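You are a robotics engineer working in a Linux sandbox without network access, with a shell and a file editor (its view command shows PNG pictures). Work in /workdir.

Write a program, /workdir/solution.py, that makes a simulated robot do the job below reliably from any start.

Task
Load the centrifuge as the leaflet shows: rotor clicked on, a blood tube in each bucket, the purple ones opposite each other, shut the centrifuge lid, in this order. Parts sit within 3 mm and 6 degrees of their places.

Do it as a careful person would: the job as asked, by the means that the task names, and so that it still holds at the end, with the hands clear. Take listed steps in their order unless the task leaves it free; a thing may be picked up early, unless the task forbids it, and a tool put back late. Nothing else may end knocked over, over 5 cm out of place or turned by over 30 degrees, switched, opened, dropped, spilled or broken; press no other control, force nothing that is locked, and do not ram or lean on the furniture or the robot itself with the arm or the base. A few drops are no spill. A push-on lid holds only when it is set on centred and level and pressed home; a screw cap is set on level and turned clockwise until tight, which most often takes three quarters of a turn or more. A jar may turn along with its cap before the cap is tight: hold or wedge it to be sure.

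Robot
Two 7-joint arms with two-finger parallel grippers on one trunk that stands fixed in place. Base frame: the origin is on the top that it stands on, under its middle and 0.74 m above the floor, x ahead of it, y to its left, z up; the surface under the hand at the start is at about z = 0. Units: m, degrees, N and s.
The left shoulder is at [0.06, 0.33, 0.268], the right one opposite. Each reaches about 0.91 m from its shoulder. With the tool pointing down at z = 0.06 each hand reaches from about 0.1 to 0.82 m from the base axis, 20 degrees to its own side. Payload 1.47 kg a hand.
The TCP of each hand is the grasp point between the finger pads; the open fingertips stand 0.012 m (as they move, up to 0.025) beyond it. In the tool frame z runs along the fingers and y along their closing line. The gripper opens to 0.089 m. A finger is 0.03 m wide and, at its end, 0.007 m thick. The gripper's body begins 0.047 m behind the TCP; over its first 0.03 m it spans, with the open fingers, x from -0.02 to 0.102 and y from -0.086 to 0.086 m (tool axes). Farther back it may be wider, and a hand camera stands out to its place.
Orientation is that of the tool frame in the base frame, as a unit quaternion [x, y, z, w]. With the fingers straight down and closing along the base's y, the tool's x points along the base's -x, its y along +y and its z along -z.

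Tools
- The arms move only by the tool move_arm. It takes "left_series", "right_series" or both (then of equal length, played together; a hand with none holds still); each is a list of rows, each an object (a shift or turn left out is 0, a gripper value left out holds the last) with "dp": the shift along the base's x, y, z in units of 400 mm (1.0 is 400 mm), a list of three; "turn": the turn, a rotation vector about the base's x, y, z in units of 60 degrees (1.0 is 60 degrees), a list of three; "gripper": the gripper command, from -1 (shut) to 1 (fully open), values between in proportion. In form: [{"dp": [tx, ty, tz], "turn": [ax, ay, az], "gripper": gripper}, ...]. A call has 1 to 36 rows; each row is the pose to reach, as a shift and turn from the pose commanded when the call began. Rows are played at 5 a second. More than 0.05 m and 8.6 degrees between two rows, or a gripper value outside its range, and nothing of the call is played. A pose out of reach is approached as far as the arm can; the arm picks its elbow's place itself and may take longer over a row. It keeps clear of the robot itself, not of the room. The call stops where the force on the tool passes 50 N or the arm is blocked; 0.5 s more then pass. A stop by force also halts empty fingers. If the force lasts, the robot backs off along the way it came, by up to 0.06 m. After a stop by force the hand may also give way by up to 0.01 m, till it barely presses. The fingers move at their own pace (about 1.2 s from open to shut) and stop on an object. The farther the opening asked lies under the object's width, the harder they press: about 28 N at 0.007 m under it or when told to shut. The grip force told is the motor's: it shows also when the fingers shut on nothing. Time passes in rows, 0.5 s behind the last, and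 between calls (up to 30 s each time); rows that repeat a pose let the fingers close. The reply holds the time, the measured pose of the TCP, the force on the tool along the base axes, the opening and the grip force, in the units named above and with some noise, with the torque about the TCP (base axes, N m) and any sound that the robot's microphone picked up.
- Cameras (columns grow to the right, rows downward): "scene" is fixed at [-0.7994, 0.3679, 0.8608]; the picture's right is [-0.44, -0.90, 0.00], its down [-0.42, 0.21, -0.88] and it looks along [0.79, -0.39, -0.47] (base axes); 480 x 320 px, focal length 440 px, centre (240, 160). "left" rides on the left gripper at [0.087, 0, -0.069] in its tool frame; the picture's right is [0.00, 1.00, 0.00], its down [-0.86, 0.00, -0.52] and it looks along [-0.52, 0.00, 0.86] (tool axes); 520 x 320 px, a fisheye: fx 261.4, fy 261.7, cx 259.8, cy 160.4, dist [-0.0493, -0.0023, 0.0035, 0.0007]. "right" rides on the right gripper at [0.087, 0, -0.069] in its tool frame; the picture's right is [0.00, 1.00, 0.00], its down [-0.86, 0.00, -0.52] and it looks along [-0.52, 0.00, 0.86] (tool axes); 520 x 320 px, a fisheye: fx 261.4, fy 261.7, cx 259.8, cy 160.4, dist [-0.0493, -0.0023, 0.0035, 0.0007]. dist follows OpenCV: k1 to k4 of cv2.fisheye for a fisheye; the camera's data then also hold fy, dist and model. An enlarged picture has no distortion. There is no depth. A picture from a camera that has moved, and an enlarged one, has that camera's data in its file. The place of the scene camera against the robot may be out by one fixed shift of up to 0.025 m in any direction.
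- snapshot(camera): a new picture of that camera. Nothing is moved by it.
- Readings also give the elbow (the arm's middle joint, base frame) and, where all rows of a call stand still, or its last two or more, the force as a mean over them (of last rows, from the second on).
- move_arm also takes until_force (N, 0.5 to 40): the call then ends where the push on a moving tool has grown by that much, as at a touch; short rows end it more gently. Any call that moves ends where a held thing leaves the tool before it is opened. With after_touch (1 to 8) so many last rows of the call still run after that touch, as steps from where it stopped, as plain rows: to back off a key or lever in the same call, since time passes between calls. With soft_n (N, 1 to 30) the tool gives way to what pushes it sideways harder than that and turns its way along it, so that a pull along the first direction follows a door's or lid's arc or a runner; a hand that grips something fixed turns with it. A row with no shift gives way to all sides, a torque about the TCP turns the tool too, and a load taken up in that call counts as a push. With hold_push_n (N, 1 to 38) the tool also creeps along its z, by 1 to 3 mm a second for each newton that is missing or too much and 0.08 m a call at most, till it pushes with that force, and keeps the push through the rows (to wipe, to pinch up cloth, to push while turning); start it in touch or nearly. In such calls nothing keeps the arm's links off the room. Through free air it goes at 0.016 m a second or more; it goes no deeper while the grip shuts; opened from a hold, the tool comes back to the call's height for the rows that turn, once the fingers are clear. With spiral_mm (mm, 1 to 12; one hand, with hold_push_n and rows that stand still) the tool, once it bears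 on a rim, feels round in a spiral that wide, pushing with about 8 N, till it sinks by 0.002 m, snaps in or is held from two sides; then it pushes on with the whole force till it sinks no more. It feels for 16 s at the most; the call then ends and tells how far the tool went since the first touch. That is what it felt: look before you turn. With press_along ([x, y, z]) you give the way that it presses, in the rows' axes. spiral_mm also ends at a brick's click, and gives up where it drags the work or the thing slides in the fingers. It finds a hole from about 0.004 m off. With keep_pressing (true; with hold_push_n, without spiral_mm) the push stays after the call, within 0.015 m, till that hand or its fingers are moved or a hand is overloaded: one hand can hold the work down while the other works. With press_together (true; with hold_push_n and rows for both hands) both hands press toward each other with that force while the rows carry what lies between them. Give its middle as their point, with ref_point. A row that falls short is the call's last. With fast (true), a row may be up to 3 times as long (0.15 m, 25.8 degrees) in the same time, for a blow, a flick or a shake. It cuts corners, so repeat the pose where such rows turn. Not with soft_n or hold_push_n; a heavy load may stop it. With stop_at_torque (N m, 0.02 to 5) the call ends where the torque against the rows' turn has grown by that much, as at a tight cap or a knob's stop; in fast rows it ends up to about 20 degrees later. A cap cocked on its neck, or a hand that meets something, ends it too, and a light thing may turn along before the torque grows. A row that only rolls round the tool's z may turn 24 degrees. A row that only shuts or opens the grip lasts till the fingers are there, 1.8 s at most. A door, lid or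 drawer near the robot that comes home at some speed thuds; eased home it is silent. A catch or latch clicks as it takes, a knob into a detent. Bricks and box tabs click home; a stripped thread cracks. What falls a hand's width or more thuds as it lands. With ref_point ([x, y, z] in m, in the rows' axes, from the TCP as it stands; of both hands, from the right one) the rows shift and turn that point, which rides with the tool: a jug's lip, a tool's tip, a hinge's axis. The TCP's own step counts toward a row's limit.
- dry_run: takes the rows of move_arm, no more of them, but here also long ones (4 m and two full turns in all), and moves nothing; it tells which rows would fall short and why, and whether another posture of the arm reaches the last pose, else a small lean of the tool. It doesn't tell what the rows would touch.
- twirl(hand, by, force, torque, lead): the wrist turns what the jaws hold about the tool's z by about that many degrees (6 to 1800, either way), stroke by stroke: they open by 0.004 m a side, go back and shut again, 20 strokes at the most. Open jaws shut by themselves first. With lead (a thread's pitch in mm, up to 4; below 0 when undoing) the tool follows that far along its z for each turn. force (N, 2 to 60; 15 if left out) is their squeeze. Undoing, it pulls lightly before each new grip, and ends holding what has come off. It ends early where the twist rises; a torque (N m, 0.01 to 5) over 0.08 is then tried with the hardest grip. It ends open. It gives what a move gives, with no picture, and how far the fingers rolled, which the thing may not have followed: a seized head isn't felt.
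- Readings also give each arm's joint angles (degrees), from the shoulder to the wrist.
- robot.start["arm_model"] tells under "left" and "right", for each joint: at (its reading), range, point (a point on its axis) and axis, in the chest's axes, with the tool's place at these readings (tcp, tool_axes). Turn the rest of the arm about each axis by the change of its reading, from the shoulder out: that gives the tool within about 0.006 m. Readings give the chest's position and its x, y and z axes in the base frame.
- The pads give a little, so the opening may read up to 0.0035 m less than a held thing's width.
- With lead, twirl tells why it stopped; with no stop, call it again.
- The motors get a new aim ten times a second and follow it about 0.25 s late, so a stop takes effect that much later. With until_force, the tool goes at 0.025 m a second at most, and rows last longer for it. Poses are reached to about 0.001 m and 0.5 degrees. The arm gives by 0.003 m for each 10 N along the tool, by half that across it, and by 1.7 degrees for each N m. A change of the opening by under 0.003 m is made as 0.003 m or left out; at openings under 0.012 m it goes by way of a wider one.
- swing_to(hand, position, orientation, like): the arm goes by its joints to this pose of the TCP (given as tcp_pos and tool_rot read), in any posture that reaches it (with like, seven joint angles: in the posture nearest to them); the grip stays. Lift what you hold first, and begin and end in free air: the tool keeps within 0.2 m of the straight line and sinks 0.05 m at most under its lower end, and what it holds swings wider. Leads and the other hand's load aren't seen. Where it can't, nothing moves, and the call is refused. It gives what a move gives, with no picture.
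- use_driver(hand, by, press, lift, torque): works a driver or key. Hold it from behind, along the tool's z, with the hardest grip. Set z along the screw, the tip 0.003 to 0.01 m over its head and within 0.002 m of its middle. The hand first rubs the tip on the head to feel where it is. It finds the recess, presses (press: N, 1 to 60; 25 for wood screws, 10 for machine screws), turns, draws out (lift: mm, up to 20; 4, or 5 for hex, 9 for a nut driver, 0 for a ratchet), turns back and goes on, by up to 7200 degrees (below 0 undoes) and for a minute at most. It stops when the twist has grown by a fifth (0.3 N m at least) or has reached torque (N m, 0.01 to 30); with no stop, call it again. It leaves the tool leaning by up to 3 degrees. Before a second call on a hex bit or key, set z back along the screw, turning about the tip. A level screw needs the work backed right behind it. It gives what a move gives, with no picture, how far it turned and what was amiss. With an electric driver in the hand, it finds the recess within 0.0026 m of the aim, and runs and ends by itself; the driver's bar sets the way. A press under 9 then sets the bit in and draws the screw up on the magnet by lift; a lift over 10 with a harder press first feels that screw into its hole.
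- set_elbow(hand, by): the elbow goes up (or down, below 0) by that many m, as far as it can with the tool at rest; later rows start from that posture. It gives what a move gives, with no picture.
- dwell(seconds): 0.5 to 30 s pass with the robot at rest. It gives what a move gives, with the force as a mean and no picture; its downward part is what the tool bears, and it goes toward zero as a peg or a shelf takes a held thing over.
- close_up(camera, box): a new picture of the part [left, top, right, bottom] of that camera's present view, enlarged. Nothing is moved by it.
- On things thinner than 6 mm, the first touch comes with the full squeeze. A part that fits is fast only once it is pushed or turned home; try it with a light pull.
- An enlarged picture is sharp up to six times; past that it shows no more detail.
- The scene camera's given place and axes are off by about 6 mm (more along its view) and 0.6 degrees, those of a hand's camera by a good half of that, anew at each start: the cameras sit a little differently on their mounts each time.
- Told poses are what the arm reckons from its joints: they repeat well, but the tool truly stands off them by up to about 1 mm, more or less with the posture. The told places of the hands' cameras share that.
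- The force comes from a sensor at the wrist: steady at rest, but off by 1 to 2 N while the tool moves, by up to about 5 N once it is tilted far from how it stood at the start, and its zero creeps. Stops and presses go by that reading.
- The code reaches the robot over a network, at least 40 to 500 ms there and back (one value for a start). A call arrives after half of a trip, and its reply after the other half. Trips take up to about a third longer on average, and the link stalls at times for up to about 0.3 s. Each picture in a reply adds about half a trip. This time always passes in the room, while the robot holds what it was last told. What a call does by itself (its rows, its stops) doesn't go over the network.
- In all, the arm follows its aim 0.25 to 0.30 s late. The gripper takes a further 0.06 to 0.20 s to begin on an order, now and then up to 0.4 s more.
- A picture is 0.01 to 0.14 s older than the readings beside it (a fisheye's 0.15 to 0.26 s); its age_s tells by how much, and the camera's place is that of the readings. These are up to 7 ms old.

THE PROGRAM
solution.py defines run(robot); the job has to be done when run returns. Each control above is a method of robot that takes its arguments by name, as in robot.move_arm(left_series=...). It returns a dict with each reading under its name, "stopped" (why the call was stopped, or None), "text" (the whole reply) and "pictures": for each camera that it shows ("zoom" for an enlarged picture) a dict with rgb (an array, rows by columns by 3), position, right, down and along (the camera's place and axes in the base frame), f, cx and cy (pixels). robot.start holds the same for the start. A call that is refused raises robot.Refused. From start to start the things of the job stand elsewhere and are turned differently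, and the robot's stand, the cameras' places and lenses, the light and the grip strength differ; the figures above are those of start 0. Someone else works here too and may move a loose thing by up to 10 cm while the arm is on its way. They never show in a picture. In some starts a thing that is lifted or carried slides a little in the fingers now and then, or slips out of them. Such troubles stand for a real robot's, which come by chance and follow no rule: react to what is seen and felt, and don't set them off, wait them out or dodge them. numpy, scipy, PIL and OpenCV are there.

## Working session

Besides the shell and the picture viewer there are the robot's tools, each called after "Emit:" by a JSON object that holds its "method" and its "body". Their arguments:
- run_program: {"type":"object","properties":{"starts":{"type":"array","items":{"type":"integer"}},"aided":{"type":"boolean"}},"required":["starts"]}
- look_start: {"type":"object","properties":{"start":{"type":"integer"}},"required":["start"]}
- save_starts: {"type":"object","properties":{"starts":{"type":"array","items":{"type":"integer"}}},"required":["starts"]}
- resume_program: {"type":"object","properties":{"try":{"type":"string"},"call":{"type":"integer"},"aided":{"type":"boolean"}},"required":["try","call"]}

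Start 0 reads:
t: 0.0
left_tcp_pos: [0.3195, -0.0232, 0.5077]
left_tool_rot: [0.0, 1.0, 0.0, 0.0]
left_ft_force: [0.0, 0.0, 0.0]
left_torque: [0.0, 0.0, 0.0]
left_finger_gap: 0.0888
left_grasp_force: 0.0
left_joint angles: [49.3, 3.8, 4.8, 64.7, -0.3, 111.5, -126.1]
left_elbow: [0.1042, 0.273, 0.5571]
right_tcp_pos: [0.2733, -0.2805, 0.54]
right_tool_rot: [0.0, 1.0, 0.0, 0.0]
right_ft_force: [0.0, 0.0, 0.0]
right_torque: [0.0, 0.0, 0.0]
right_finger_gap: 0.0888
right_grasp_force: 0.1
right_joint angles: [75.0, -40.1, -23.3, 89.6, -18.5, 126.7, -134.5]
right_elbow: [0.041, -0.4821, 0.5229]
chest position: [-0.0001, -0.0001, 0.2681]
chest axes: [[1.0, -0.0002, 0.0], [0.0002, 1.0, 0.0], [0.0, 0.0, 1.0]]
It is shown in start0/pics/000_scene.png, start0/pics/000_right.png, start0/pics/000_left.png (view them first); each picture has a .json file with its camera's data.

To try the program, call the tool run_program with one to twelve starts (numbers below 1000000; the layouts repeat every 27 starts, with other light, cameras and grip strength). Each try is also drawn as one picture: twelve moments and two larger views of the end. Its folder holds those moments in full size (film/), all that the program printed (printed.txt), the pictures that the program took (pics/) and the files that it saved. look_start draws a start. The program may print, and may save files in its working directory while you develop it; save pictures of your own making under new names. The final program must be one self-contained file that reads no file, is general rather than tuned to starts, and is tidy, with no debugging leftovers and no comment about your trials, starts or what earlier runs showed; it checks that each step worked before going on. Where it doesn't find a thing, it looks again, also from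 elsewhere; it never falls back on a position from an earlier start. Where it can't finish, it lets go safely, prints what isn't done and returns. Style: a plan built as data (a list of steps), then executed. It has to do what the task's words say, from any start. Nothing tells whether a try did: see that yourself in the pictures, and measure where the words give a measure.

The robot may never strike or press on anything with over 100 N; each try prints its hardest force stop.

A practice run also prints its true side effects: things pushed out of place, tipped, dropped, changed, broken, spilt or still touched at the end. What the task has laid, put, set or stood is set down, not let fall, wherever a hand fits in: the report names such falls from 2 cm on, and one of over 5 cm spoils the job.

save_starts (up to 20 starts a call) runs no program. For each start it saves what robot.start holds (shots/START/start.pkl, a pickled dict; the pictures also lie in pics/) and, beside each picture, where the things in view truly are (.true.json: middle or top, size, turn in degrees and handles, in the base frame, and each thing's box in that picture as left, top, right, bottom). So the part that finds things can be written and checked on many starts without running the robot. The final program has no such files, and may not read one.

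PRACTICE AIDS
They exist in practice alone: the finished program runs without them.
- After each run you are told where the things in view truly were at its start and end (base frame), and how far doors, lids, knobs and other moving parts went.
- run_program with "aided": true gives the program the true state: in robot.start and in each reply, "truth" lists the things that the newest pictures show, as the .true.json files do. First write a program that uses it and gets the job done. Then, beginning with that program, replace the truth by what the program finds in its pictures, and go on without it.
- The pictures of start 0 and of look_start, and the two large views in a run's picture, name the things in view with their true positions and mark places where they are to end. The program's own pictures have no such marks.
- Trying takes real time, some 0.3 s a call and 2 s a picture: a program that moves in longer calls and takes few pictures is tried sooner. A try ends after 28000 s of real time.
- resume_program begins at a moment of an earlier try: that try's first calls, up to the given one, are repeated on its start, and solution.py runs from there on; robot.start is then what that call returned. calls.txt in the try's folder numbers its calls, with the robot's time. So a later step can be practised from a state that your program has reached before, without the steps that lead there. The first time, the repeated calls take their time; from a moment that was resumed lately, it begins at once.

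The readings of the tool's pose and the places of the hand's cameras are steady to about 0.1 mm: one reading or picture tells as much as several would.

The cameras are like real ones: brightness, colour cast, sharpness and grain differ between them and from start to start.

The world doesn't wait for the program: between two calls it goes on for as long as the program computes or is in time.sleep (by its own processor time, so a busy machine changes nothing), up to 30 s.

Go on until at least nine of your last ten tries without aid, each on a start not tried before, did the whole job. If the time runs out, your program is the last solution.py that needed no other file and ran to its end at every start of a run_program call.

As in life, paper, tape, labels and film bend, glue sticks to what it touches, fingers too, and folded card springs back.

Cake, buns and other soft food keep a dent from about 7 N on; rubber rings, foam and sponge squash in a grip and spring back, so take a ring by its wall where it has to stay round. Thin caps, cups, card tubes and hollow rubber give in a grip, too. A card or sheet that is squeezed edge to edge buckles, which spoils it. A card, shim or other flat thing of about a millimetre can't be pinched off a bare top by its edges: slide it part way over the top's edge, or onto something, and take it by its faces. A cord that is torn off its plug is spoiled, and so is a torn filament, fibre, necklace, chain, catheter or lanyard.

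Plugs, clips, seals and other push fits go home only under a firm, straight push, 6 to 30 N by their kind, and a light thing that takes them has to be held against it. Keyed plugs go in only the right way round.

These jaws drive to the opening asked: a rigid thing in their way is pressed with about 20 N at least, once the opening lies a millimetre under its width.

```bash
cd /workdir; ls -laR . | head -50; for f in start0/pics/*.json; do echo $f; cat $f; echo; done; nproc; free -g; python3 --version
```

```text
.:
total 16
drwxr-xr-x  4 agent agent 4096 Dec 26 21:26 .
drwxr-xr-x 22 root  root  4096 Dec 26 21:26 ..
drwxr-xr-x  2 agent agent 4096 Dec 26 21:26 pics
drwxr-xr-x  3 agent agent 4096 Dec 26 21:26 start0

./pics:
total 8
drwxr-xr-x 2 agent agent 4096 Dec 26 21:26 .
drwxr-xr-x 4 agent agent 4096 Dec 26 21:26 ..

./start0:
total 12
drwxr-xr-x 3 agent agent 4096 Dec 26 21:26 .
drwxr-xr-x 4 agent agent 4096 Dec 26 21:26 ..
drwxr-xr-x 2 agent agent 4096 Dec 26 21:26 pics

./start0/pics:
total 688
drwxr-xr-x 2 agent agent   4096 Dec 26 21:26 .
drwxr-xr-x 3 agent agent   4096 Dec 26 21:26 ..
-rw-r--r-- 1 agent agent    272 Jan  1  1970 000_left.json
-rw-r--r-- 1 agent agent 227780 Jan  1  1970 000_left.png
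-rw-r--r-- 1 agent agent    271 Jan  1  1970 000_right.json
-rw-r--r-- 1 agent agent 218977 Jan  1  1970 000_right.png
-rw-r--r-- 1 agent agent    199 Jan  1  1970 000_scene.json
-rw-r--r-- 1 agent agent 233038 Jan  1  1970 000_scene.png
start0/pics/000_left.json
{"position": [0.2337, -0.023, 0.5772], "right": [0.0012, 1.0, 0.0012], "down": [0.8559, -0.0017, 0.5171], "along": [0.5171, 0.0005, -0.8559], "f": 261.4, "cx": 259.8, "cy": 160.4, "fy": 261.7, "dist": [-0.0493, -0.0023, 0.0035, 0.0007], "model": "fisheye", "age_s": 0.181}
start0/pics/000_right.json
{"position": [0.1864, -0.2812, 0.6098], "right": [0.0007, 1.0, 0.0015], "down": [0.8558, -0.0014, 0.5173], "along": [0.5173, 0.0009, -0.8558], "f": 261.4, "cx": 259.8, "cy": 160.4, "fy": 261.7, "dist": [-0.0493, -0.0023, 0.0035, 0.0007], "model": "fisheye", "age_s": 0.2}
start0/pics/000_scene.json
{"position": [-0.7994, 0.3679, 0.8608], "right": [-0.4402, -0.8979, 0.0], "down": [-0.4201, 0.206, -0.8838], "along": [0.7936, -0.3891, -0.4679], "f": 439.6, "cx": 240.0, "cy": 160.0, "age_s": 0.044}
2
               total        used        free      shared  buff/cache   available
Mem:               3           0           3           0           0           3
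Swap:              0           0           0
Python 3.13.15
```

View /workdir/start0/pics/000_scene.png

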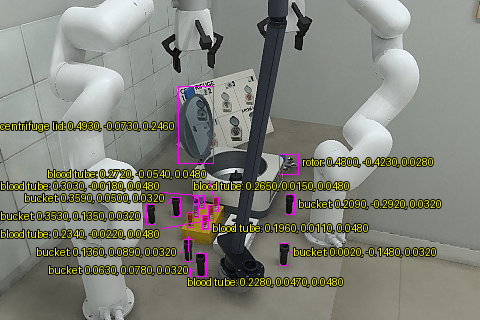

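View /workdir/start0/pics/000_right.png

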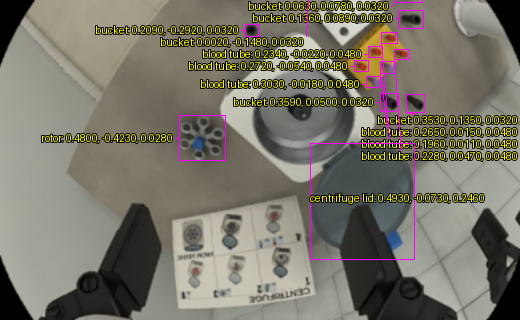

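View /workdir/start0/pics/000_left.png

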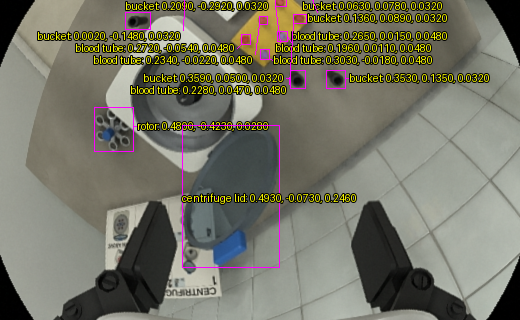

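Emit:
{"method": "save_starts", "body": {"starts": [0,1,2,3,4,5,6,7,8,9,10,11,12,13]}}

```text
shots/0: start.pkl, pics/000_scene.true.json, pics/000_right.true.json, pics/000_left.true.json
shots/1: start.pkl, pics/000_scene.true.json, pics/000_right.true.json, pics/000_left.true.json
shots/2: start.pkl, pics/000_scene.true.json, pics/000_right.true.json, pics/000_left.true.json
shots/3: start.pkl, pics/000_scene.true.json, pics/000_right.true.json, pics/000_left.true.json
shots/4: start.pkl, pics/000_scene.true.json, pics/000_right.true.json, pics/000_left.true.json
shots/5: start.pkl, pics/000_scene.true.json, pics/000_right.true.json, pics/000_left.true.json
shots/6: start.pkl, pics/000_scene.true.json, pics/000_right.true.json, pics/000_left.true.json
shots/7: start.pkl, pics/000_scene.true.json, pics/000_right.true.json, pics/000_left.true.json
shots/8: start.pkl, pics/000_scene.true.json, pics/000_right.true.json, pics/000_left.true.json
shots/9: start.pkl, pics/000_scene.true.json, pics/000_right.true.json, pics/000_left.true.json
shots/10: start.pkl, pics/000_scene.true.json, pics/000_right.true.json, pics/000_left.true.json
shots/11: start.pkl, pics/000_scene.true.json, pics/000_right.true.json, pics/000_left.true.json
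shots/12: start.pkl, pics/000_scene.true.json, pics/000_right.true.json, pics/000_left.true.json
shots/13: start.pkl, pics/000_scene.true.json, pics/000_right.true.json, pics/000_left.true.json
```

Emit:
{"method": "save_starts", "body": {"starts": [14,15,16,17,18,19,20,21,22,23,24,25,26]}}

```text
shots/14: start.pkl, pics/000_scene.true.json, pics/000_right.true.json, pics/000_left.true.json
shots/15: start.pkl, pics/000_scene.true.json, pics/000_right.true.json, pics/000_left.true.json
shots/16: start.pkl, pics/000_scene.true.json, pics/000_right.true.json, pics/000_left.true.json
shots/17: start.pkl, pics/000_scene.true.json, pics/000_right.true.json, pics/000_left.true.json
shots/18: start.pkl, pics/000_scene.true.json, pics/000_right.true.json, pics/000_left.true.json
shots/19: start.pkl, pics/000_scene.true.json, pics/000_right.true.json, pics/000_left.true.json
shots/20: start.pkl, pics/000_scene.true.json, pics/000_right.true.json, pics/000_left.true.json
shots/21: start.pkl, pics/000_scene.true.json, pics/000_right.true.json, pics/000_left.true.json
shots/22: start.pkl, pics/000_scene.true.json, pics/000_right.true.json, pics/000_left.true.json
shots/23: start.pkl, pics/000_scene.true.json, pics/000_right.true.json, pics/000_left.true.json
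shots/24: start.pkl, pics/000_scene.true.json, pics/000_right.true.json, pics/000_left.true.json
shots/25: start.pkl, pics/000_scene.true.json, pics/000_right.true.json, pics/000_left.true.json
shots/26: start.pkl, pics/000_scene.true.json, pics/000_right.true.json, pics/000_left.true.json
```

```bash
cd /workdir; ls -R shots/0; cat shots/0/pics/000_scene.true.json; echo; python3 -c "
import pickle
d=pickle.load(open('shots/0/start.pkl','rb'))
for k,v in d.items():
    if k=='pictures':
        for c,p in v.items(): print(c,{a:(b if a!='rgb' else b.shape) for a,b in p.items()})
    else: print(k,':',v)
"; pip list 2>/dev/null
```

```text
shots/0:
pics
start.pkl

shots/0/pics:
000_left.json
000_left.png
000_left.true.json
000_right.json
000_right.png
000_right.true.json
000_scene.json
000_scene.png
000_scene.true.json
{"time_s": 0.0, "things": [{"name": "bucket", "centre": [0.063, 0.078, 0.032], "size": [0.027, 0.026, 0.064], "yaw": 139.0, "tilt": 0, "foot_top_z": [0.0, 0.064], "box": [195, 253, 206, 276]}, {"name": "bucket", "centre": [0.136, 0.089, 0.032], "size": [0.027, 0.026, 0.064], "yaw": -120.0, "tilt": 0, "foot_top_z": [0.0, 0.064], "box": [183, 239, 193, 261]}, {"name": "bucket", "centre": [0.209, -0.292, 0.032], "size": [0.027, 0.026, 0.064], "yaw": -17.0, "tilt": 0, "foot_top_z": [0.0, 0.064], "box": [285, 194, 294, 214]}, {"name": "bucket", "centre": [0.002, -0.148, 0.032], "size": [0.027, 0.026, 0.064], "yaw": -55.0, "tilt": 0, "foot_top_z": [0.0, 0.064], "box": [279, 243, 289, 265]}, {"name": "bucket", "centre": [0.353, 0.135, 0.032], "size": [0.027, 0.026, 0.064], "yaw": -111.0, "tilt": 0, "foot_top_z": [0.0, 0.064], "box": [146, 204, 155, 224]}, {"name": "bucket", "centre": [0.359, 0.05, 0.032], "size": [0.027, 0.026, 0.064], "yaw": -50.0, "tilt": 0, "foot_top_z":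 [0.0, 0.064], "box": [171, 197, 180, 216]}, {"name": "blood tube", "centre": [0.265, 0.015, 0.048], "size": [0.016, 0.016, 0.083], "yaw": -101.0, "tilt": 0, "foot_top_z": [0.006, 0.089], "box": [193, 203, 198, 217]}, {"name": "blood tube", "centre": [0.196, 0.011, 0.048], "size": [0.016, 0.016, 0.083], "yaw": -76.0, "tilt": 0, "foot_top_z": [0.006, 0.089], "box": [202, 215, 208, 229]}, {"name": "blood tube", "centre": [0.272, -0.054, 0.048], "size": [0.016, 0.016, 0.083], "yaw": -51.0, "tilt": 0, "foot_top_z": [0.006, 0.089], "box": [213, 197, 218, 211]}, {"name": "blood tube", "centre": [0.303, -0.018, 0.048], "size": [0.016, 0.016, 0.083], "yaw": -26.0, "tilt": 0, "foot_top_z": [0.006, 0.089], "box": [198, 195, 204, 208]}, {"name": "blood tube", "centre": [0.234, -0.022, 0.048], "size": [0.016, 0.016, 0.083], "yaw": -1.0, "tilt": 0, "foot_top_z": [0.006, 0.089], "box": [208, 205, 213, 220]}, {"name": "blood tube", "centre": [0.228, 0.047, 0.048], "size": [0.016, 0.016, 0.083], "yaw": 24.0, "tilt": 0, "foot_top_z": [0.006, 0.089], "box": [187, 212, 193, 227]}, {"name": "rotor", "centre": [0.48, -0.423, 0.028], "size": [0.127, 0.114, 0.056], "yaw": -73.0, "tilt": 0, "foot_top_z": [0.0, 0.056], "box": [279, 154, 298, 174]}, {"name": "centrifuge lid", "centre": [0.493, -0.073, 0.246], "handles": [[0.5, -0.066, 0.367]], "moves": "turns", "axis": [-0.71, 0.71, 0.0], "pivot": [0.469, -0.097, 0.128], "now": 100.0, "shut_open": [0.0, 100.0], "box": [178, 86, 213, 163]}]}
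stopped : None
text : t: 0.0
left_tcp_pos: [0.3195, -0.0232, 0.5077]
left_tool_rot: [0.0, 1.0, 0.0, 0.0]
left_ft_force: [0.0, 0.0, 0.0]
left_torque: [0.0, 0.0, 0.0]
left_finger_gap: 0.0888
left_grasp_force: 0.0
left_joint angles: [49.3, 3.8, 4.8, 64.7, -0.3, 111.5, -126.1]
left_elbow: [0.1042, 0.273, 0.5571]
right_tcp_pos: [0.2733, -0.2805, 0.54]
right_tool_rot: [0.0, 1.0, 0.0, 0.0]
right_ft_force: [0.0, 0.0, 0.0]
right_torque: [0.0, 0.0, 0.0]
right_finger_gap: 0.0888
right_grasp_force: 0.1
right_joint angles: [75.0, -40.1, -23.3, 89.6, -18.5, 126.7, -134.5]
right_elbow: [0.041, -0.4821, 0.5229]
chest position: [-0.0001, -0.0001, 0.2681]
chest axes: [[1.0, -0.0002, 0.0], [0.0002, 1.0, 0.0], [0.0, 0.0, 1.0]]
t : 0.0
left_tcp_pos : [0.3195, -0.0232, 0.5077]
left_tool_rot : [0.0, 1.0, 0.0, 0.0]
left_ft_force : [0.0, 0.0, 0.0]
left_torque : [0.0, 0.0, 0.0]
left_finger_gap : 0.0888
left_grasp_force : 0.0
left_joint angles : [49.3, 3.8, 4.8, 64.7, -0.3, 111.5, -126.1]
left_elbow : [0.1042, 0.273, 0.5571]
right_tcp_pos : [0.2733, -0.2805, 0.54]
right_tool_rot : [0.0, 1.0, 0.0, 0.0]
right_ft_force : [0.0, 0.0, 0.0]
right_torque : [0.0, 0.0, 0.0]
right_finger_gap : 0.0888
right_grasp_force : 0.1
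right_joint angles : [75.0, -40.1, -23.3, 89.6, -18.5, 126.7, -134.5]
right_elbow : [0.041, -0.4821, 0.5229]
chest position : [-0.0001, -0.0001, 0.2681]
chest axes : [[1.0, -0.0002, 0.0], [0.0002, 1.0, 0.0], [0.0, 0.0, 1.0]]
scene {'position': array([-0.7994,  0.3679,  0.8608]), 'right': array([-0.4402, -0.8979,  0.    ]), 'down': array([-0.4201,  0.206 , -0.8838]), 'along': array([ 0.7936, -0.3891, -0.4679]), 'f': 439.6, 'cx': 240.0, 'cy': 160.0, 'age_s': 0.044, 'rgb': (320, 480, 3)}
right {'position': array([ 0.1864, -0.2812,  0.6098]), 'right': array([7.0e-04, 1.0e+00, 1.5e-03]), 'down': array([ 0.8558, -0.0014,  0.5173]), 'along': array([ 0.5173,  0.0009, -0.8558]), 'f': 261.4, 'cx': 259.8, 'cy': 160.4, 'fy': 261.7, 'dist': array([-0.0493, -0.0023,  0.0035,  0.0007]), 'model': 'fisheye', 'age_s': 0.2, 'rgb': (320, 520, 3)}
left {'position': array([ 0.2337, -0.023 ,  0.5772]), 'right': array([0.0012, 1.    , 0.0012]), 'down': array([ 0.8559, -0.0017,  0.5171]), 'along': array([ 5.171e-01,  5.000e-04, -8.559e-01]), 'f': 261.4, 'cx': 259.8, 'cy': 160.4, 'fy': 261.7, 'dist': array([-0.0493, -0.0023,  0.0035,  0.0007]), 'model': 'fisheye', 'age_s': 0.181, 'rgb': (320, 520, 3)}
arm_model : {'left': {'at': [49.29, 3.82, 4.78, 64.7, -0.35, 111.49, -126.1], 'range': [[-175.0, 175.0], [-116.0, 118.0], [-175.0, 175.0], [-3.0, 181.0], [-175.0, 175.0], [-95.0, 178.0], [-175.0, 175.0]], 'point': [[0.06, 0.33, 0.0], [0.06, 0.33, 0.0], [0.0727, 0.3152, 0.2924], [0.1035, 0.2728, 0.2889], [0.2747, 0.0384, 0.4865], [0.2747, 0.0384, 0.4865], [0.3195, -0.023, 0.3895]], 'axis': [[0.0, 0.0, -1.0], [0.758, 0.6523, 0.0], [-0.0434, 0.0505, -0.9978], [0.8096, 0.5869, -0.0056], [-0.5477, 0.7521, -0.3665], [0.8084, 0.5887, 0.0001], [-0.0001, 0.0, 1.0]], 'slides': [False, False, False, False, False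, False, False], 'tcp': [0.3195, -0.023, 0.2397], 'tool_axes': [[-1.0, 0.0006, -0.0001], [0.0006, 1.0, 0.0], [0.0001, 0.0, -1.0]]}, 'right': {'at': [74.99, -40.08, -23.26, 89.55, -18.47, 126.68, -134.49], 'range': [[-175.0, 175.0], [-116.0, 118.0], [-175.0, 175.0], [-3.0, 181.0], [-175.0, 175.0], [-95.0, 178.0], [-175.0, 175.0]], 'point': [[0.06, -0.33, 0.0], [0.06, -0.33, 0.0], [0.0111, -0.5122, 0.2242], [0.0407, -0.4819, 0.2553], [0.22, -0.3346, 0.5189], [0.22, -0.3346, 0.5189], [0.2733, -0.2804, 0.4219]], 'axis': [[0.0, 0.0, 1.0], [-0.9659, 0.2591, 0.0], [-0.1668, -0.6218, 0.7652], [-0.8091, 0.5299, 0.2543], [0.5622, 0.5718, 0.5975], [-0.7131, 0.701, 0.0002], [0.0, 0.0003, -1.0]], 'slides': [False, False, False, False, False, False, False], 'tcp': [0.2733, -0.2804, 0.2721], 'tool_axes': [[-1.0, 0.0004, 0.0], [0.0004, 1.0, 0.0003], [0.0, 0.0003, -1.0]]}}
```

```bash
cd /workdir; mkdir -p dev v; cat > dev/sum.py <<'E'
import pickle, json, numpy as np
for s in range(27):
    d=pickle.load(open(f'shots/{s}/start.pkl','rb'))
    th={}
    for c in ['scene','left','right']:
        for t in json.load(open(f'shots/{s}/pics/000_{c}.true.json'))['things']:
            th[(t['name'],tuple(t['centre']))]=t
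    print('==',s,d['left_tcp_pos'],d['right_tcp_pos'],d['chest position'], d['pictures']['scene']['position'], d['arm_model']['left']['point'][0])
    for n in sorted(set(k[0] for k in th)):
        L=[t for k,t in th.items() if k[0]==n]
        if n=='centrifuge lid':
            t=L[0]; print('  lid',t['centre'],t['handles'],t['axis'],t['pivot'],t['now'])
        else:
            print('  ',n,len(L),L[0]['size'],L[0]['foot_top_z'],[ (t['centre'][0],t['centre'][1]) for t in L], L[0]['yaw'] if n=='rotor' else '')
E
python3 dev/sum.py
python3 -c "
from PIL import Image
for c,(w,h) in dict(scene=(480,320),left=(520,320),right=(520,320)).items():
  for p in range(3):
    im=Image.new('RGB',(w*3,h*3))
    for i in range(9):
        im.paste(Image.open(f'shots/{p*9+i}/pics/000_{c}.png'),((i%3)*w,(i//3)*h))
    im.save(f'v/{c}{p}.png')
"
```

```text
== 0 [0.3195, -0.0232, 0.5077] [0.2733, -0.2805, 0.54] [-0.0001, -0.0001, 0.2681] [-0.7994  0.3679  0.8608] [0.06, 0.33, 0.0]
   blood tube 6 [0.016, 0.016, 0.083] [0.006, 0.089] [(0.265, 0.015), (0.196, 0.011), (0.272, -0.054), (0.303, -0.018), (0.234, -0.022), (0.228, 0.047)] 
   bucket 6 [0.027, 0.026, 0.064] [0.0, 0.064] [(0.063, 0.078), (0.136, 0.089), (0.209, -0.292), (0.002, -0.148), (0.353, 0.135), (0.359, 0.05)] 
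  lid [0.493, -0.073, 0.246] [[0.5, -0.066, 0.367]] [-0.71, 0.71, 0.0] [0.469, -0.097, 0.128] 100.0
   rotor 1 [0.127, 0.114, 0.056] [0.0, 0.056] [(0.48, -0.423)] -73.0
== 1 [0.1989, 0.2504, 0.5994] [0.3201, 0.0083, 0.5079] [0.0, 0.0001, 0.268] [-0.1948 -0.3362  0.6803] [0.06, 0.33, 0.0]
   blood tube 6 [0.016, 0.016, 0.083] [0.006, 0.089] [(0.132, 0.2), (0.127, 0.131), (0.201, 0.197), (0.169, 0.233), (0.164, 0.164), (0.095, 0.166)] 
   bucket 6 [0.027, 0.026, 0.064] [0.0, 0.064] [(0.494, 0.213), (0.28, -0.025), (0.068, 0.099), (0.402, 0.126), (0.09, 0.237), (0.17, 0.408)] 
  lid [0.214, 0.422, 0.246] [[0.207, 0.429, 0.367]] [-0.71, -0.71, 0.0] [0.238, 0.398, 0.128] 100.0
   rotor 1 [0.127, 0.114, 0.056] [0.0, 0.056] [(0.574, 0.414)] -43.0
== 2 [0.3202, 0.0027, 0.5074] [0.2435, -0.3063, 0.5563] [0.0, 0.0001, 0.2681] [-0.4755  0.0935  0.5335] [0.06, 0.33, 0.0]
   blood tube 6 [0.016, 0.016, 0.083] [0.006, 0.089] [(0.342, 0.108), (0.28, 0.077), (0.376, 0.048), (0.39, 0.093), (0.328, 0.062), (0.295, 0.123)] 
   bucket 6 [0.027, 0.026, 0.064] [0.0, 0.064] [(0.086, -0.16), (0.157, -0.195), (0.202, -0.303), (0.008, -0.186), (0.015, -0.1), (0.228, -0.359)] 
  lid [0.493, -0.073, 0.246] [[0.5, -0.066, 0.367]] [-0.71, 0.71, 0.0] [0.469, -0.097, 0.128] 100.0
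   rotor 1 [0.127, 0.114, 0.056] [0.0, 0.056] [(0.486, -0.42)] 116.0
== 3 [0.3204, -0.0029, 0.5074] [0.2734, -0.2805, 0.5452] [0.0001, -0.0001, 0.268] [-0.4289  0.3271  0.668 ] [0.06, 0.33, 0.0]
   blood tube 6 [0.016, 0.016, 0.083] [0.006, 0.089] [(0.347, 0.104), (0.279, 0.091), (0.362, 0.036), (0.389, 0.076), (0.321, 0.064), (0.305, 0.131)] 
   bucket 6 [0.027, 0.026, 0.064] [0.0, 0.064] [(0.158, -0.157), (0.054, 0.118), (0.196, -0.264), (0.202, -0.114), (0.036, -0.089), (0.313, -0.403)] 
  lid [0.493, -0.073, 0.246] [[0.5, -0.066, 0.367]] [-0.71, 0.71, 0.0] [0.469, -0.097, 0.128] 100.0
   rotor 1 [0.127, 0.114, 0.056] [0.0, 0.056] [(0.502, -0.427)] -106.0
== 4 [0.3171, -0.0509, 0.5075] [0.3056, -0.4491, 0.5075] [-0.0, -0.0002, 0.268] [-0.0779 -0.0287  0.7694] [0.06, 0.33, 0.0]
   blood tube 6 [0.016, 0.016, 0.083] [0.006, 0.089] [(0.221, -0.004), (0.152, 0.003), (0.217, -0.073), (0.253, -0.042), (0.185, -0.035), (0.189, 0.034)] 
   bucket 6 [0.027, 0.026, 0.064] [0.0, 0.064] [(0.167, -0.294), (0.314, 0.018), (0.495, 0.007), (0.057, -0.199), (0.103, -0.232), (0.007, -0.112)] 
  lid [0.493, -0.143, 0.246] [[0.5, -0.136, 0.367]] [-0.71, 0.71, 0.0] [0.469, -0.168, 0.128] 100.0
   rotor 1 [0.127, 0.114, 0.056] [0.0, 0.056] [(0.465, -0.596)] 159.0
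== 5 [0.3204, -0.0078, 0.5074] [0.2283, -0.2249, 0.6078] [0.0, 0.0001, 0.2681] [-0.8504  0.2795  0.6303] [0.06, 0.33, 0.0]
   blood tube 6 [0.016, 0.016, 0.083] [0.006, 0.089] [(0.233, 0.067), (0.163, 0.065), (0.237, -0.003), (0.27, 0.033), (0.2, 0.031), (0.196, 0.1)] 
   bucket 6 [0.027, 0.026, 0.064] [0.0, 0.064] [(0.203, -0.295), (0.458, 0.047), (0.086, 0.098), (0.349, 0.173), (0.088, -0.141), (0.037, -0.1)] 
  lid [0.493, -0.073, 0.246] [[0.5, -0.066, 0.367]] [-0.71, 0.71, 0.0] [0.469, -0.097, 0.128] 100.0
   rotor 1 [0.127, 0.114, 0.056] [0.0, 0.056] [(0.544, -0.402)] 117.0
== 6 [0.3146, -0.0619, 0.5076] [0.3071, -0.4077, 0.5502] [-0.0001, -0.0001, 0.2678] [-0.3633  0.3377  0.5101] [0.06, 0.33, 0.0]
   blood tube 6 [0.016, 0.016, 0.083] [0.006, 0.089] [(0.276, -0.049), (0.207, -0.052), (0.282, -0.118), (0.314, -0.082), (0.244, -0.085), (0.239, -0.016)] 
   bucket 6 [0.027, 0.026, 0.064] [0.0, 0.064] [(0.105, -0.021), (0.031, -0.21), (0.267, -0.45), (0.41, 0.02), (0.095, -0.223), (0.344, 0.104)] 
  lid [0.493, -0.143, 0.246] [[0.5, -0.136, 0.367]] [-0.71, 0.71, 0.0] [0.469, -0.168, 0.128] 100.0
   rotor 1 [0.127, 0.114, 0.056] [0.0, 0.056] [(0.549, -0.596)] 135.0
== 7 [0.4616, 0.0277, 0.5076] [0.3022, -0.248, 0.5366] [0.0, -0.0001, 0.2679] [-0.1022 -0.6294  1.5672] [0.06, 0.33, 0.0]
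   blood tube 6 [0.016, 0.016, 0.083] [0.006, 0.089] [(0.258, 0.024), (0.188, 0.02), (0.264, -0.045), (0.296, -0.008), (0.226, -0.012), (0.219, 0.057)] 
   bucket 6 [0.027, 0.026, 0.064] [0.0, 0.064] [(0.042, -0.2), (0.083, -0.169), (0.211, -0.134), (0.383, 0.15), (0.429, 0.041), (0.126, 0.11)] 
  lid [0.493, -0.073, 0.246] [[0.5, -0.066, 0.367]] [-0.71, 0.71, 0.0] [0.469, -0.097, 0.128] 100.0
   rotor 1 [0.127, 0.114, 0.056] [0.0, 0.056] [(0.483, -0.457)] -46.0
== 8 [0.32, -0.0059, 0.5375] [0.2812, -0.2731, 0.5074] [0.0003, 0.0, 0.268] [-1.1195  0.5131  0.8578] [0.06, 0.33, 0.0]
   blood tube 6 [0.016, 0.016, 0.083] [0.006, 0.089] [(0.269, 0.047), (0.201, 0.058), (0.261, -0.022), (0.299, 0.007), (0.231, 0.018), (0.24, 0.087)] 
   bucket 6 [0.027, 0.026, 0.064] [0.0, 0.064] [(0.074, -0.137), (0.42, 0.085), (0.0, -0.129), (0.076, 0.104), (0.147, 0.145), (0.185, -0.245)] 
  lid [0.493, -0.073, 0.246] [[0.5, -0.066, 0.367]] [-0.71, 0.71, 0.0] [0.469, -0.097, 0.128] 100.0
   rotor 1 [0.127, 0.114, 0.056] [0.0, 0.056] [(0.544, -0.474)] -53.0
== 9 [0.457, 0.0678, 0.5074] [0.263, -0.1829, 0.5779] [-0.0, 0.0001, 0.268] [-0.5937  0.0207  0.5965] [0.06, 0.33, 0.0]
   blood tube 6 [0.016, 0.016, 0.083] [0.006, 0.089] [(0.24, 0.053), (0.171, 0.057), (0.239, -0.016), (0.274, 0.016), (0.205, 0.02), (0.206, 0.09)] 
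   bucket 6 [0.027, 0.026, 0.064] [0.0, 0.064] [(0.036, 0.072), (0.108, -0.167), (0.343, 0.084), (0.217, 0.154), (0.186, -0.313), (0.234, -0.284)] 
  lid [0.493, -0.073, 0.246] [[0.5, -0.066, 0.367]] [-0.71, 0.71, 0.0] [0.469, -0.097, 0.128] 100.0
   rotor 1 [0.127, 0.114, 0.056] [0.0, 0.056] [(0.512, -0.435)] 107.0
== 10 [0.4407, 0.1418, 0.5073] [0.3269, -0.3301, 0.508] [-0.0004, 0.001, 0.2682] [ 1.0038 -0.9603  0.603 ] [0.06, 0.33, 0.0]
   blood tube 6 [0.016, 0.016, 0.083] [0.006, 0.089] [(0.161, 0.082), (0.109, 0.037), (0.209, 0.032), (0.211, 0.08), (0.159, 0.035), (0.111, 0.085)] 
   bucket 6 [0.027, 0.026, 0.064] [0.0, 0.064] [(0.428, -0.219), (0.281, -0.242), (0.265, -0.189), (0.111, 0.21), (0.068, -0.042), (0.078, -0.137)] 
  lid [0.45, 0.147, 0.247] [[0.45, 0.156, 0.367]] [-1.0, 0.0, 0.0] [0.45, 0.114, 0.128] 99.5
   rotor 1 [0.127, 0.114, 0.056] [0.0, 0.056] [(0.676, -0.197)] -170.0
== 11 [0.3326, 0.4846, 0.5283] [0.3141, 0.0616, 0.5075] [0.0001, -0.0002, 0.268] [ 1.3521 -0.0684  0.6389] [0.06, 0.33, 0.0]
   blood tube 6 [0.016, 0.016, 0.083] [0.006, 0.089] [(0.119, 0.179), (0.117, 0.109), (0.188, 0.179), (0.155, 0.214), (0.153, 0.144), (0.083, 0.144)] 
   bucket 6 [0.027, 0.026, 0.064] [0.0, 0.064] [(0.284, -0.028), (0.282, 0.063), (0.328, 0.031), (0.406, 0.086), (0.157, -0.007), (0.555, 0.264)] 
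  lid [0.214, 0.422, 0.246] [[0.207, 0.429, 0.367]] [-0.71, -0.71, 0.0] [0.238, 0.398, 0.128] 100.0
   rotor 1 [0.127, 0.114, 0.056] [0.0, 0.056] [(0.586, 0.469)] 138.0
== 12 [0.2608, 0.2919, 0.5076] [0.3202, 0.0127, 0.5077] [0.0001, 0.0, 0.268] [0.7481 0.0915 1.2849] [0.06, 0.33, 0.0]
   blood tube 6 [0.016, 0.016, 0.083] [0.006, 0.089] [(0.101, 0.165), (0.111, 0.096), (0.169, 0.177), (0.13, 0.205), (0.14, 0.137), (0.072, 0.124)] 
   bucket 6 [0.027, 0.026, 0.064] [0.0, 0.064] [(0.331, 0.045), (0.289, 0.002), (0.217, -0.075), (0.045, 0.217), (0.415, 0.125), (0.143, -0.042)] 
  lid [0.214, 0.422, 0.246] [[0.207, 0.429, 0.367]] [-0.71, -0.71, 0.0] [0.238, 0.398, 0.128] 100.0
   rotor 1 [0.127, 0.114, 0.056] [0.0, 0.056] [(0.555, 0.441)] 166.0
== 13 [0.3859, 0.0656, 0.5081] [0.2982, -0.2533, 0.5517] [0.0, 0.0, 0.2682] [ 0.4594 -0.9603  1.0735] [0.06, 0.33, 0.0]
   blood tube 6 [0.016, 0.016, 0.083] [0.006, 0.089] [(0.238, 0.064), (0.169, 0.063), (0.242, -0.006), (0.275, 0.03), (0.206, 0.029), (0.202, 0.098)] 
   bucket 6 [0.027, 0.026, 0.064] [0.0, 0.064] [(0.133, 0.145), (0.093, -0.2), (0.048, -0.115), (0.077, 0.077), (0.294, -0.391), (0.385, 0.081)] 
  lid [0.493, -0.073, 0.246] [[0.5, -0.066, 0.367]] [-0.71, 0.71, 0.0] [0.469, -0.097, 0.128] 100.0
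   rotor 1 [0.127, 0.114, 0.056] [0.0, 0.056] [(0.509, -0.38)] -113.0
== 14 [0.3203, -0.0095, 0.5077] [0.2516, -0.3002, 0.5572] [-0.0, 0.0001, 0.268] [-0.6312  0.5373  0.8125] [0.06, 0.33, 0.0]
   blood tube 6 [0.016, 0.016, 0.083] [0.006, 0.089] [(0.27, 0.03), (0.201, 0.021), (0.282, -0.038), (0.31, 0.001), (0.242, -0.009), (0.229, 0.059)] 
   bucket 6 [0.027, 0.026, 0.064] [0.0, 0.064] [(0.004, -0.167), (0.197, -0.264), (0.029, -0.086), (0.071, 0.094), (0.442, 0.114), (0.092, -0.195)] 
  lid [0.493, -0.073, 0.246] [[0.5, -0.066, 0.367]] [-0.71, 0.71, 0.0] [0.469, -0.097, 0.128] 100.0
   rotor 1 [0.127, 0.114, 0.056] [0.0, 0.056] [(0.45, -0.449)] 113.0
== 15 [0.3206, -0.0018, 0.5411] [0.3923, -0.4797, 0.5073] [-0.0001, 0.0, 0.268] [-0.8721  0.1812  0.8086] [0.06, 0.33, 0.0]
   blood tube 6 [0.016, 0.016, 0.083] [0.006, 0.089] [(0.254, 0.081), (0.186, 0.065), (0.273, 0.015), (0.297, 0.056), (0.23, 0.04), (0.211, 0.106)] 
   bucket 6 [0.027, 0.026, 0.064] [0.0, 0.064] [(0.09, 0.124), (0.052, -0.242), (0.063, 0.069), (0.21, -0.317), (0.009, -0.087), (0.108, -0.225)] 
  lid [0.493, -0.073, 0.246] [[0.5, -0.066, 0.367]] [-0.71, 0.71, 0.0] [0.469, -0.097, 0.128] 100.0
   rotor 1 [0.127, 0.114, 0.056] [0.0, 0.056] [(0.526, -0.439)] 49.0
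== 16 [0.4615, 0.0345, 0.5073] [0.3074, -0.2428, 0.5533] [-0.0001, 0.0, 0.2682] [-0.38    0.2571  0.5465] [0.06, 0.33, 0.0]
   blood tube 6 [0.016, 0.016, 0.083] [0.006, 0.089] [(0.253, 0.022), (0.184, 0.032), (0.246, -0.047), (0.284, -0.017), (0.215, -0.007), (0.222, 0.061)] 
   bucket 6 [0.027, 0.026, 0.064] [0.0, 0.064] [(0.306, 0.144), (0.156, -0.296), (0.472, 0.082), (0.074, -0.129), (0.186, -0.255), (0.3, -0.395)] 
  lid [0.493, -0.073, 0.246] [[0.5, -0.066, 0.367]] [-0.71, 0.71, 0.0] [0.469, -0.097, 0.128] 100.0
   rotor 1 [0.127, 0.114, 0.056] [0.0, 0.056] [(0.47, -0.404)] 46.0
== 17 [0.3207, -0.0058, 0.5079] [0.2649, -0.288, 0.5074] [-0.0001, 0.0, 0.2679] [ 0.4855 -1.065   1.0041] [0.06, 0.33, 0.0]
   blood tube 6 [0.016, 0.016, 0.083] [0.006, 0.089] [(0.25, 0.037), (0.182, 0.026), (0.264, -0.031), (0.291, 0.009), (0.223, -0.003), (0.209, 0.065)] 
   bucket 6 [0.027, 0.026, 0.064] [0.0, 0.064] [(0.042, -0.148), (0.201, -0.089), (0.178, -0.3), (0.021, 0.077), (0.088, 0.085), (0.359, 0.08)] 
  lid [0.493, -0.073, 0.246] [[0.5, -0.066, 0.367]] [-0.71, 0.71, 0.0] [0.469, -0.097, 0.128] 100.0
   rotor 1 [0.127, 0.114, 0.056] [0.0, 0.056] [(0.532, -0.481)] 72.0
== 18 [0.4602, 0.0491, 0.5072] [0.3285, -0.2128, 0.5083] [-0.0001, -0.0, 0.268] [-1.163   0.4855  0.6105] [0.06, 0.33, 0.0]
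   blood tube 6 [0.016, 0.016, 0.083] [0.006, 0.089] [(0.272, 0.047), (0.203, 0.049), (0.272, -0.023), (0.307, 0.011), (0.238, 0.013), (0.237, 0.082)] 
   bucket 6 [0.027, 0.026, 0.064] [0.0, 0.064] [(0.295, 0.192), (0.167, -0.288), (0.03, -0.204), (0.512, 0.084), (0.096, 0.087), (0.227, -0.296)] 
  lid [0.493, -0.073, 0.246] [[0.5, -0.066, 0.367]] [-0.71, 0.71, 0.0] [0.469, -0.097, 0.128] 100.0
   rotor 1 [0.127, 0.114, 0.056] [0.0, 0.056] [(0.515, -0.504)] 48.0
== 19 [0.3189, -0.0302, 0.5069] [0.1909, -0.2578, 0.6092] [-0.0002, 0.0002, 0.2682] [-0.4423  0.2621  0.5449] [0.06, 0.33, 0.0]
   blood tube 6 [0.016, 0.016, 0.083] [0.006, 0.089] [(0.255, 0.064), (0.185, 0.06), (0.261, -0.005), (0.292, 0.031), (0.223, 0.027), (0.217, 0.096)] 
   bucket 6 [0.027, 0.026, 0.064] [0.0, 0.064] [(0.13, -0.18), (0.214, -0.33), (0.36, 0.208), (0.025, -0.137), (0.407, 0.035), (0.106, 0.071)] 
  lid [0.493, -0.073, 0.246] [[0.5, -0.066, 0.367]] [-0.71, 0.71, 0.0] [0.469, -0.097, 0.128] 100.0
   rotor 1 [0.127, 0.114, 0.056] [0.0, 0.056] [(0.481, -0.42)] 128.0
== 20 [0.4609, 0.0403, 0.5078] [0.2579, -0.2946, 0.5396] [0.0001, 0.0001, 0.2682] [-0.5488  0.1383  0.5951] [0.06, 0.33, 0.0]
   blood tube 6 [0.016, 0.016, 0.083] [0.006, 0.089] [(0.262, 0.021), (0.193, 0.009), (0.276, -0.047), (0.303, -0.007), (0.235, -0.019), (0.22, 0.049)] 
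   bucket 6 [0.027, 0.026, 0.064] [0.0, 0.064] [(0.026, -0.166), (0.337, 0.228), (0.096, -0.158), (0.41, 0.069), (0.165, -0.054), (0.011, -0.079)] 
  lid [0.493, -0.073, 0.246] [[0.5, -0.066, 0.367]] [-0.71, 0.71, 0.0] [0.469, -0.097, 0.128] 100.0
   rotor 1 [0.127, 0.114, 0.056] [0.0, 0.056] [(0.524, -0.401)] 123.0
== 21 [0.2533, 0.3869, 0.569] [0.327, -0.3302, 0.4904] [-0.0001, 0.0001, 0.268] [0.1187 1.1952 0.5152] [0.06, 0.33, 0.0]
   blood tube 6 [0.016, 0.016, 0.083] [0.006, 0.089] [(0.41, 0.594), (0.363, 0.645), (0.36, 0.545), (0.408, 0.544), (0.362, 0.595), (0.411, 0.644)] 
   bucket 6 [0.027, 0.026, 0.064] [0.0, 0.064] [(0.525, 0.52), (0.595, 0.37), (0.125, 0.267), (0.171, 0.483), (0.266, 0.673), (0.313, 0.714)] 
  lid [0.497, 0.3, 0.246] [[0.507, 0.3, 0.367]] [0.0, 1.0, 0.0] [0.463, 0.3, 0.128] 100.0
   rotor 1 [0.127, 0.114, 0.056] [0.0, 0.056] [(0.177, 0.057)] -27.0
== 22 [0.2856, 0.1453, 0.5563] [0.3268, -0.3306, 0.557] [-0.0002, 0.0008, 0.2681] [-0.0423 -0.3482  1.1551] [0.06, 0.33, 0.0]
   blood tube 6 [0.016, 0.016, 0.083] [0.006, 0.089] [(0.23, 0.074), (0.18, 0.027), (0.28, 0.026), (0.28, 0.074), (0.23, 0.026), (0.18, 0.075)] 
   bucket 6 [0.027, 0.026, 0.064] [0.0, 0.064] [(0.211, 0.142), (0.104, -0.008), (0.433, -0.201), (0.021, -0.113), (0.143, -0.221), (0.37, -0.224)] 
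  lid [0.45, 0.148, 0.246] [[0.45, 0.158, 0.367]] [-1.0, 0.0, 0.0] [0.45, 0.114, 0.128] 100.0
   rotor 1 [0.127, 0.114, 0.056] [0.0, 0.056] [(0.714, -0.069)] -178.0
== 23 [0.3869, 0.06, 0.5077] [0.2894, -0.2636, 0.5077] [0.0001, 0.0, 0.268] [-0.7969  0.2951  0.6633] [0.06, 0.33, 0.0]
   blood tube 6 [0.016, 0.016, 0.083] [0.006, 0.089] [(0.285, 0.026), (0.216, 0.027), (0.286, -0.044), (0.32, -0.01), (0.251, -0.008), (0.25, 0.061)] 
   bucket 6 [0.027, 0.026, 0.064] [0.0, 0.064] [(0.152, 0.11), (0.149, -0.273), (0.375, 0.149), (0.465, 0.104), (0.03, -0.233), (0.161, -0.003)] 
  lid [0.493, -0.073, 0.246] [[0.5, -0.066, 0.367]] [-0.71, 0.71, 0.0] [0.469, -0.097, 0.128] 100.0
   rotor 1 [0.127, 0.114, 0.056] [0.0, 0.056] [(0.471, -0.408)] 131.0
== 24 [0.3203, 0.009, 0.5075] [0.2519, -0.2997, 0.5695] [-0.0001, -0.0002, 0.2682] [-0.4029  0.2096  0.6938] [0.06, 0.33, 0.0]
   blood tube 6 [0.016, 0.016, 0.083] [0.006, 0.089] [(0.26, 0.029), (0.191, 0.027), (0.265, -0.041), (0.297, -0.005), (0.228, -0.007), (0.223, 0.062)] 
   bucket 6 [0.027, 0.026, 0.064] [0.0, 0.064] [(0.437, 0.109), (0.437, 0.028), (0.239, 0.127), (0.087, -0.132), (-0.03, -0.108), (0.146, 0.107)] 
  lid [0.493, -0.073, 0.246] [[0.5, -0.066, 0.367]] [-0.71, 0.71, 0.0] [0.469, -0.097, 0.128] 100.0
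   rotor 1 [0.127, 0.114, 0.056] [0.0, 0.056] [(0.354, -0.487)] -47.0
== 25 [0.3202, 0.0139, 0.5077] [0.2174, -0.2355, 0.5896] [0.0001, 0.0001, 0.268] [-1.3563  1.095   0.8478] [0.06, 0.33, 0.0]
   blood tube 6 [0.016, 0.016, 0.083] [0.006, 0.089] [(0.258, 0.009), (0.189, 0.014), (0.255, -0.061), (0.291, -0.029), (0.222, -0.023), (0.225, 0.046)] 
   bucket 6 [0.027, 0.026, 0.064] [0.0, 0.064] [(0.296, 0.118), (0.239, -0.352), (0.09, 0.113), (0.193, -0.262), (0.154, 0.098), (0.075, 0.032)] 
  lid [0.493, -0.073, 0.246] [[0.5, -0.066, 0.367]] [-0.71, 0.71, 0.0] [0.469, -0.097, 0.128] 100.0
   rotor 1 [0.127, 0.114, 0.056] [0.0, 0.056] [(0.484, -0.432)] 129.0
== 26 [0.2155, 0.2371, 0.5582] [0.3187, 0.0317, 0.5082] [0.0002, 0.0001, 0.268] [0.7415 0.0849 1.3344] [0.06, 0.33, 0.0]
   blood tube 6 [0.016, 0.016, 0.083] [0.006, 0.089] [(0.124, 0.185), (0.118, 0.116), (0.193, 0.182), (0.161, 0.218), (0.156, 0.149), (0.086, 0.151)] 
   bucket 6 [0.027, 0.026, 0.064] [0.0, 0.064] [(0.384, -0.006), (0.392, 0.124), (0.304, -0.059), (0.511, 0.235), (-0.077, 0.299), (0.248, -0.04)] 
  lid [0.214, 0.422, 0.246] [[0.207, 0.429, 0.367]] [-0.71, -0.71, 0.0] [0.238, 0.398, 0.128] 100.0
   rotor 1 [0.127, 0.114, 0.056] [0.0, 0.056] [(0.614, 0.346)] 121.0
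```

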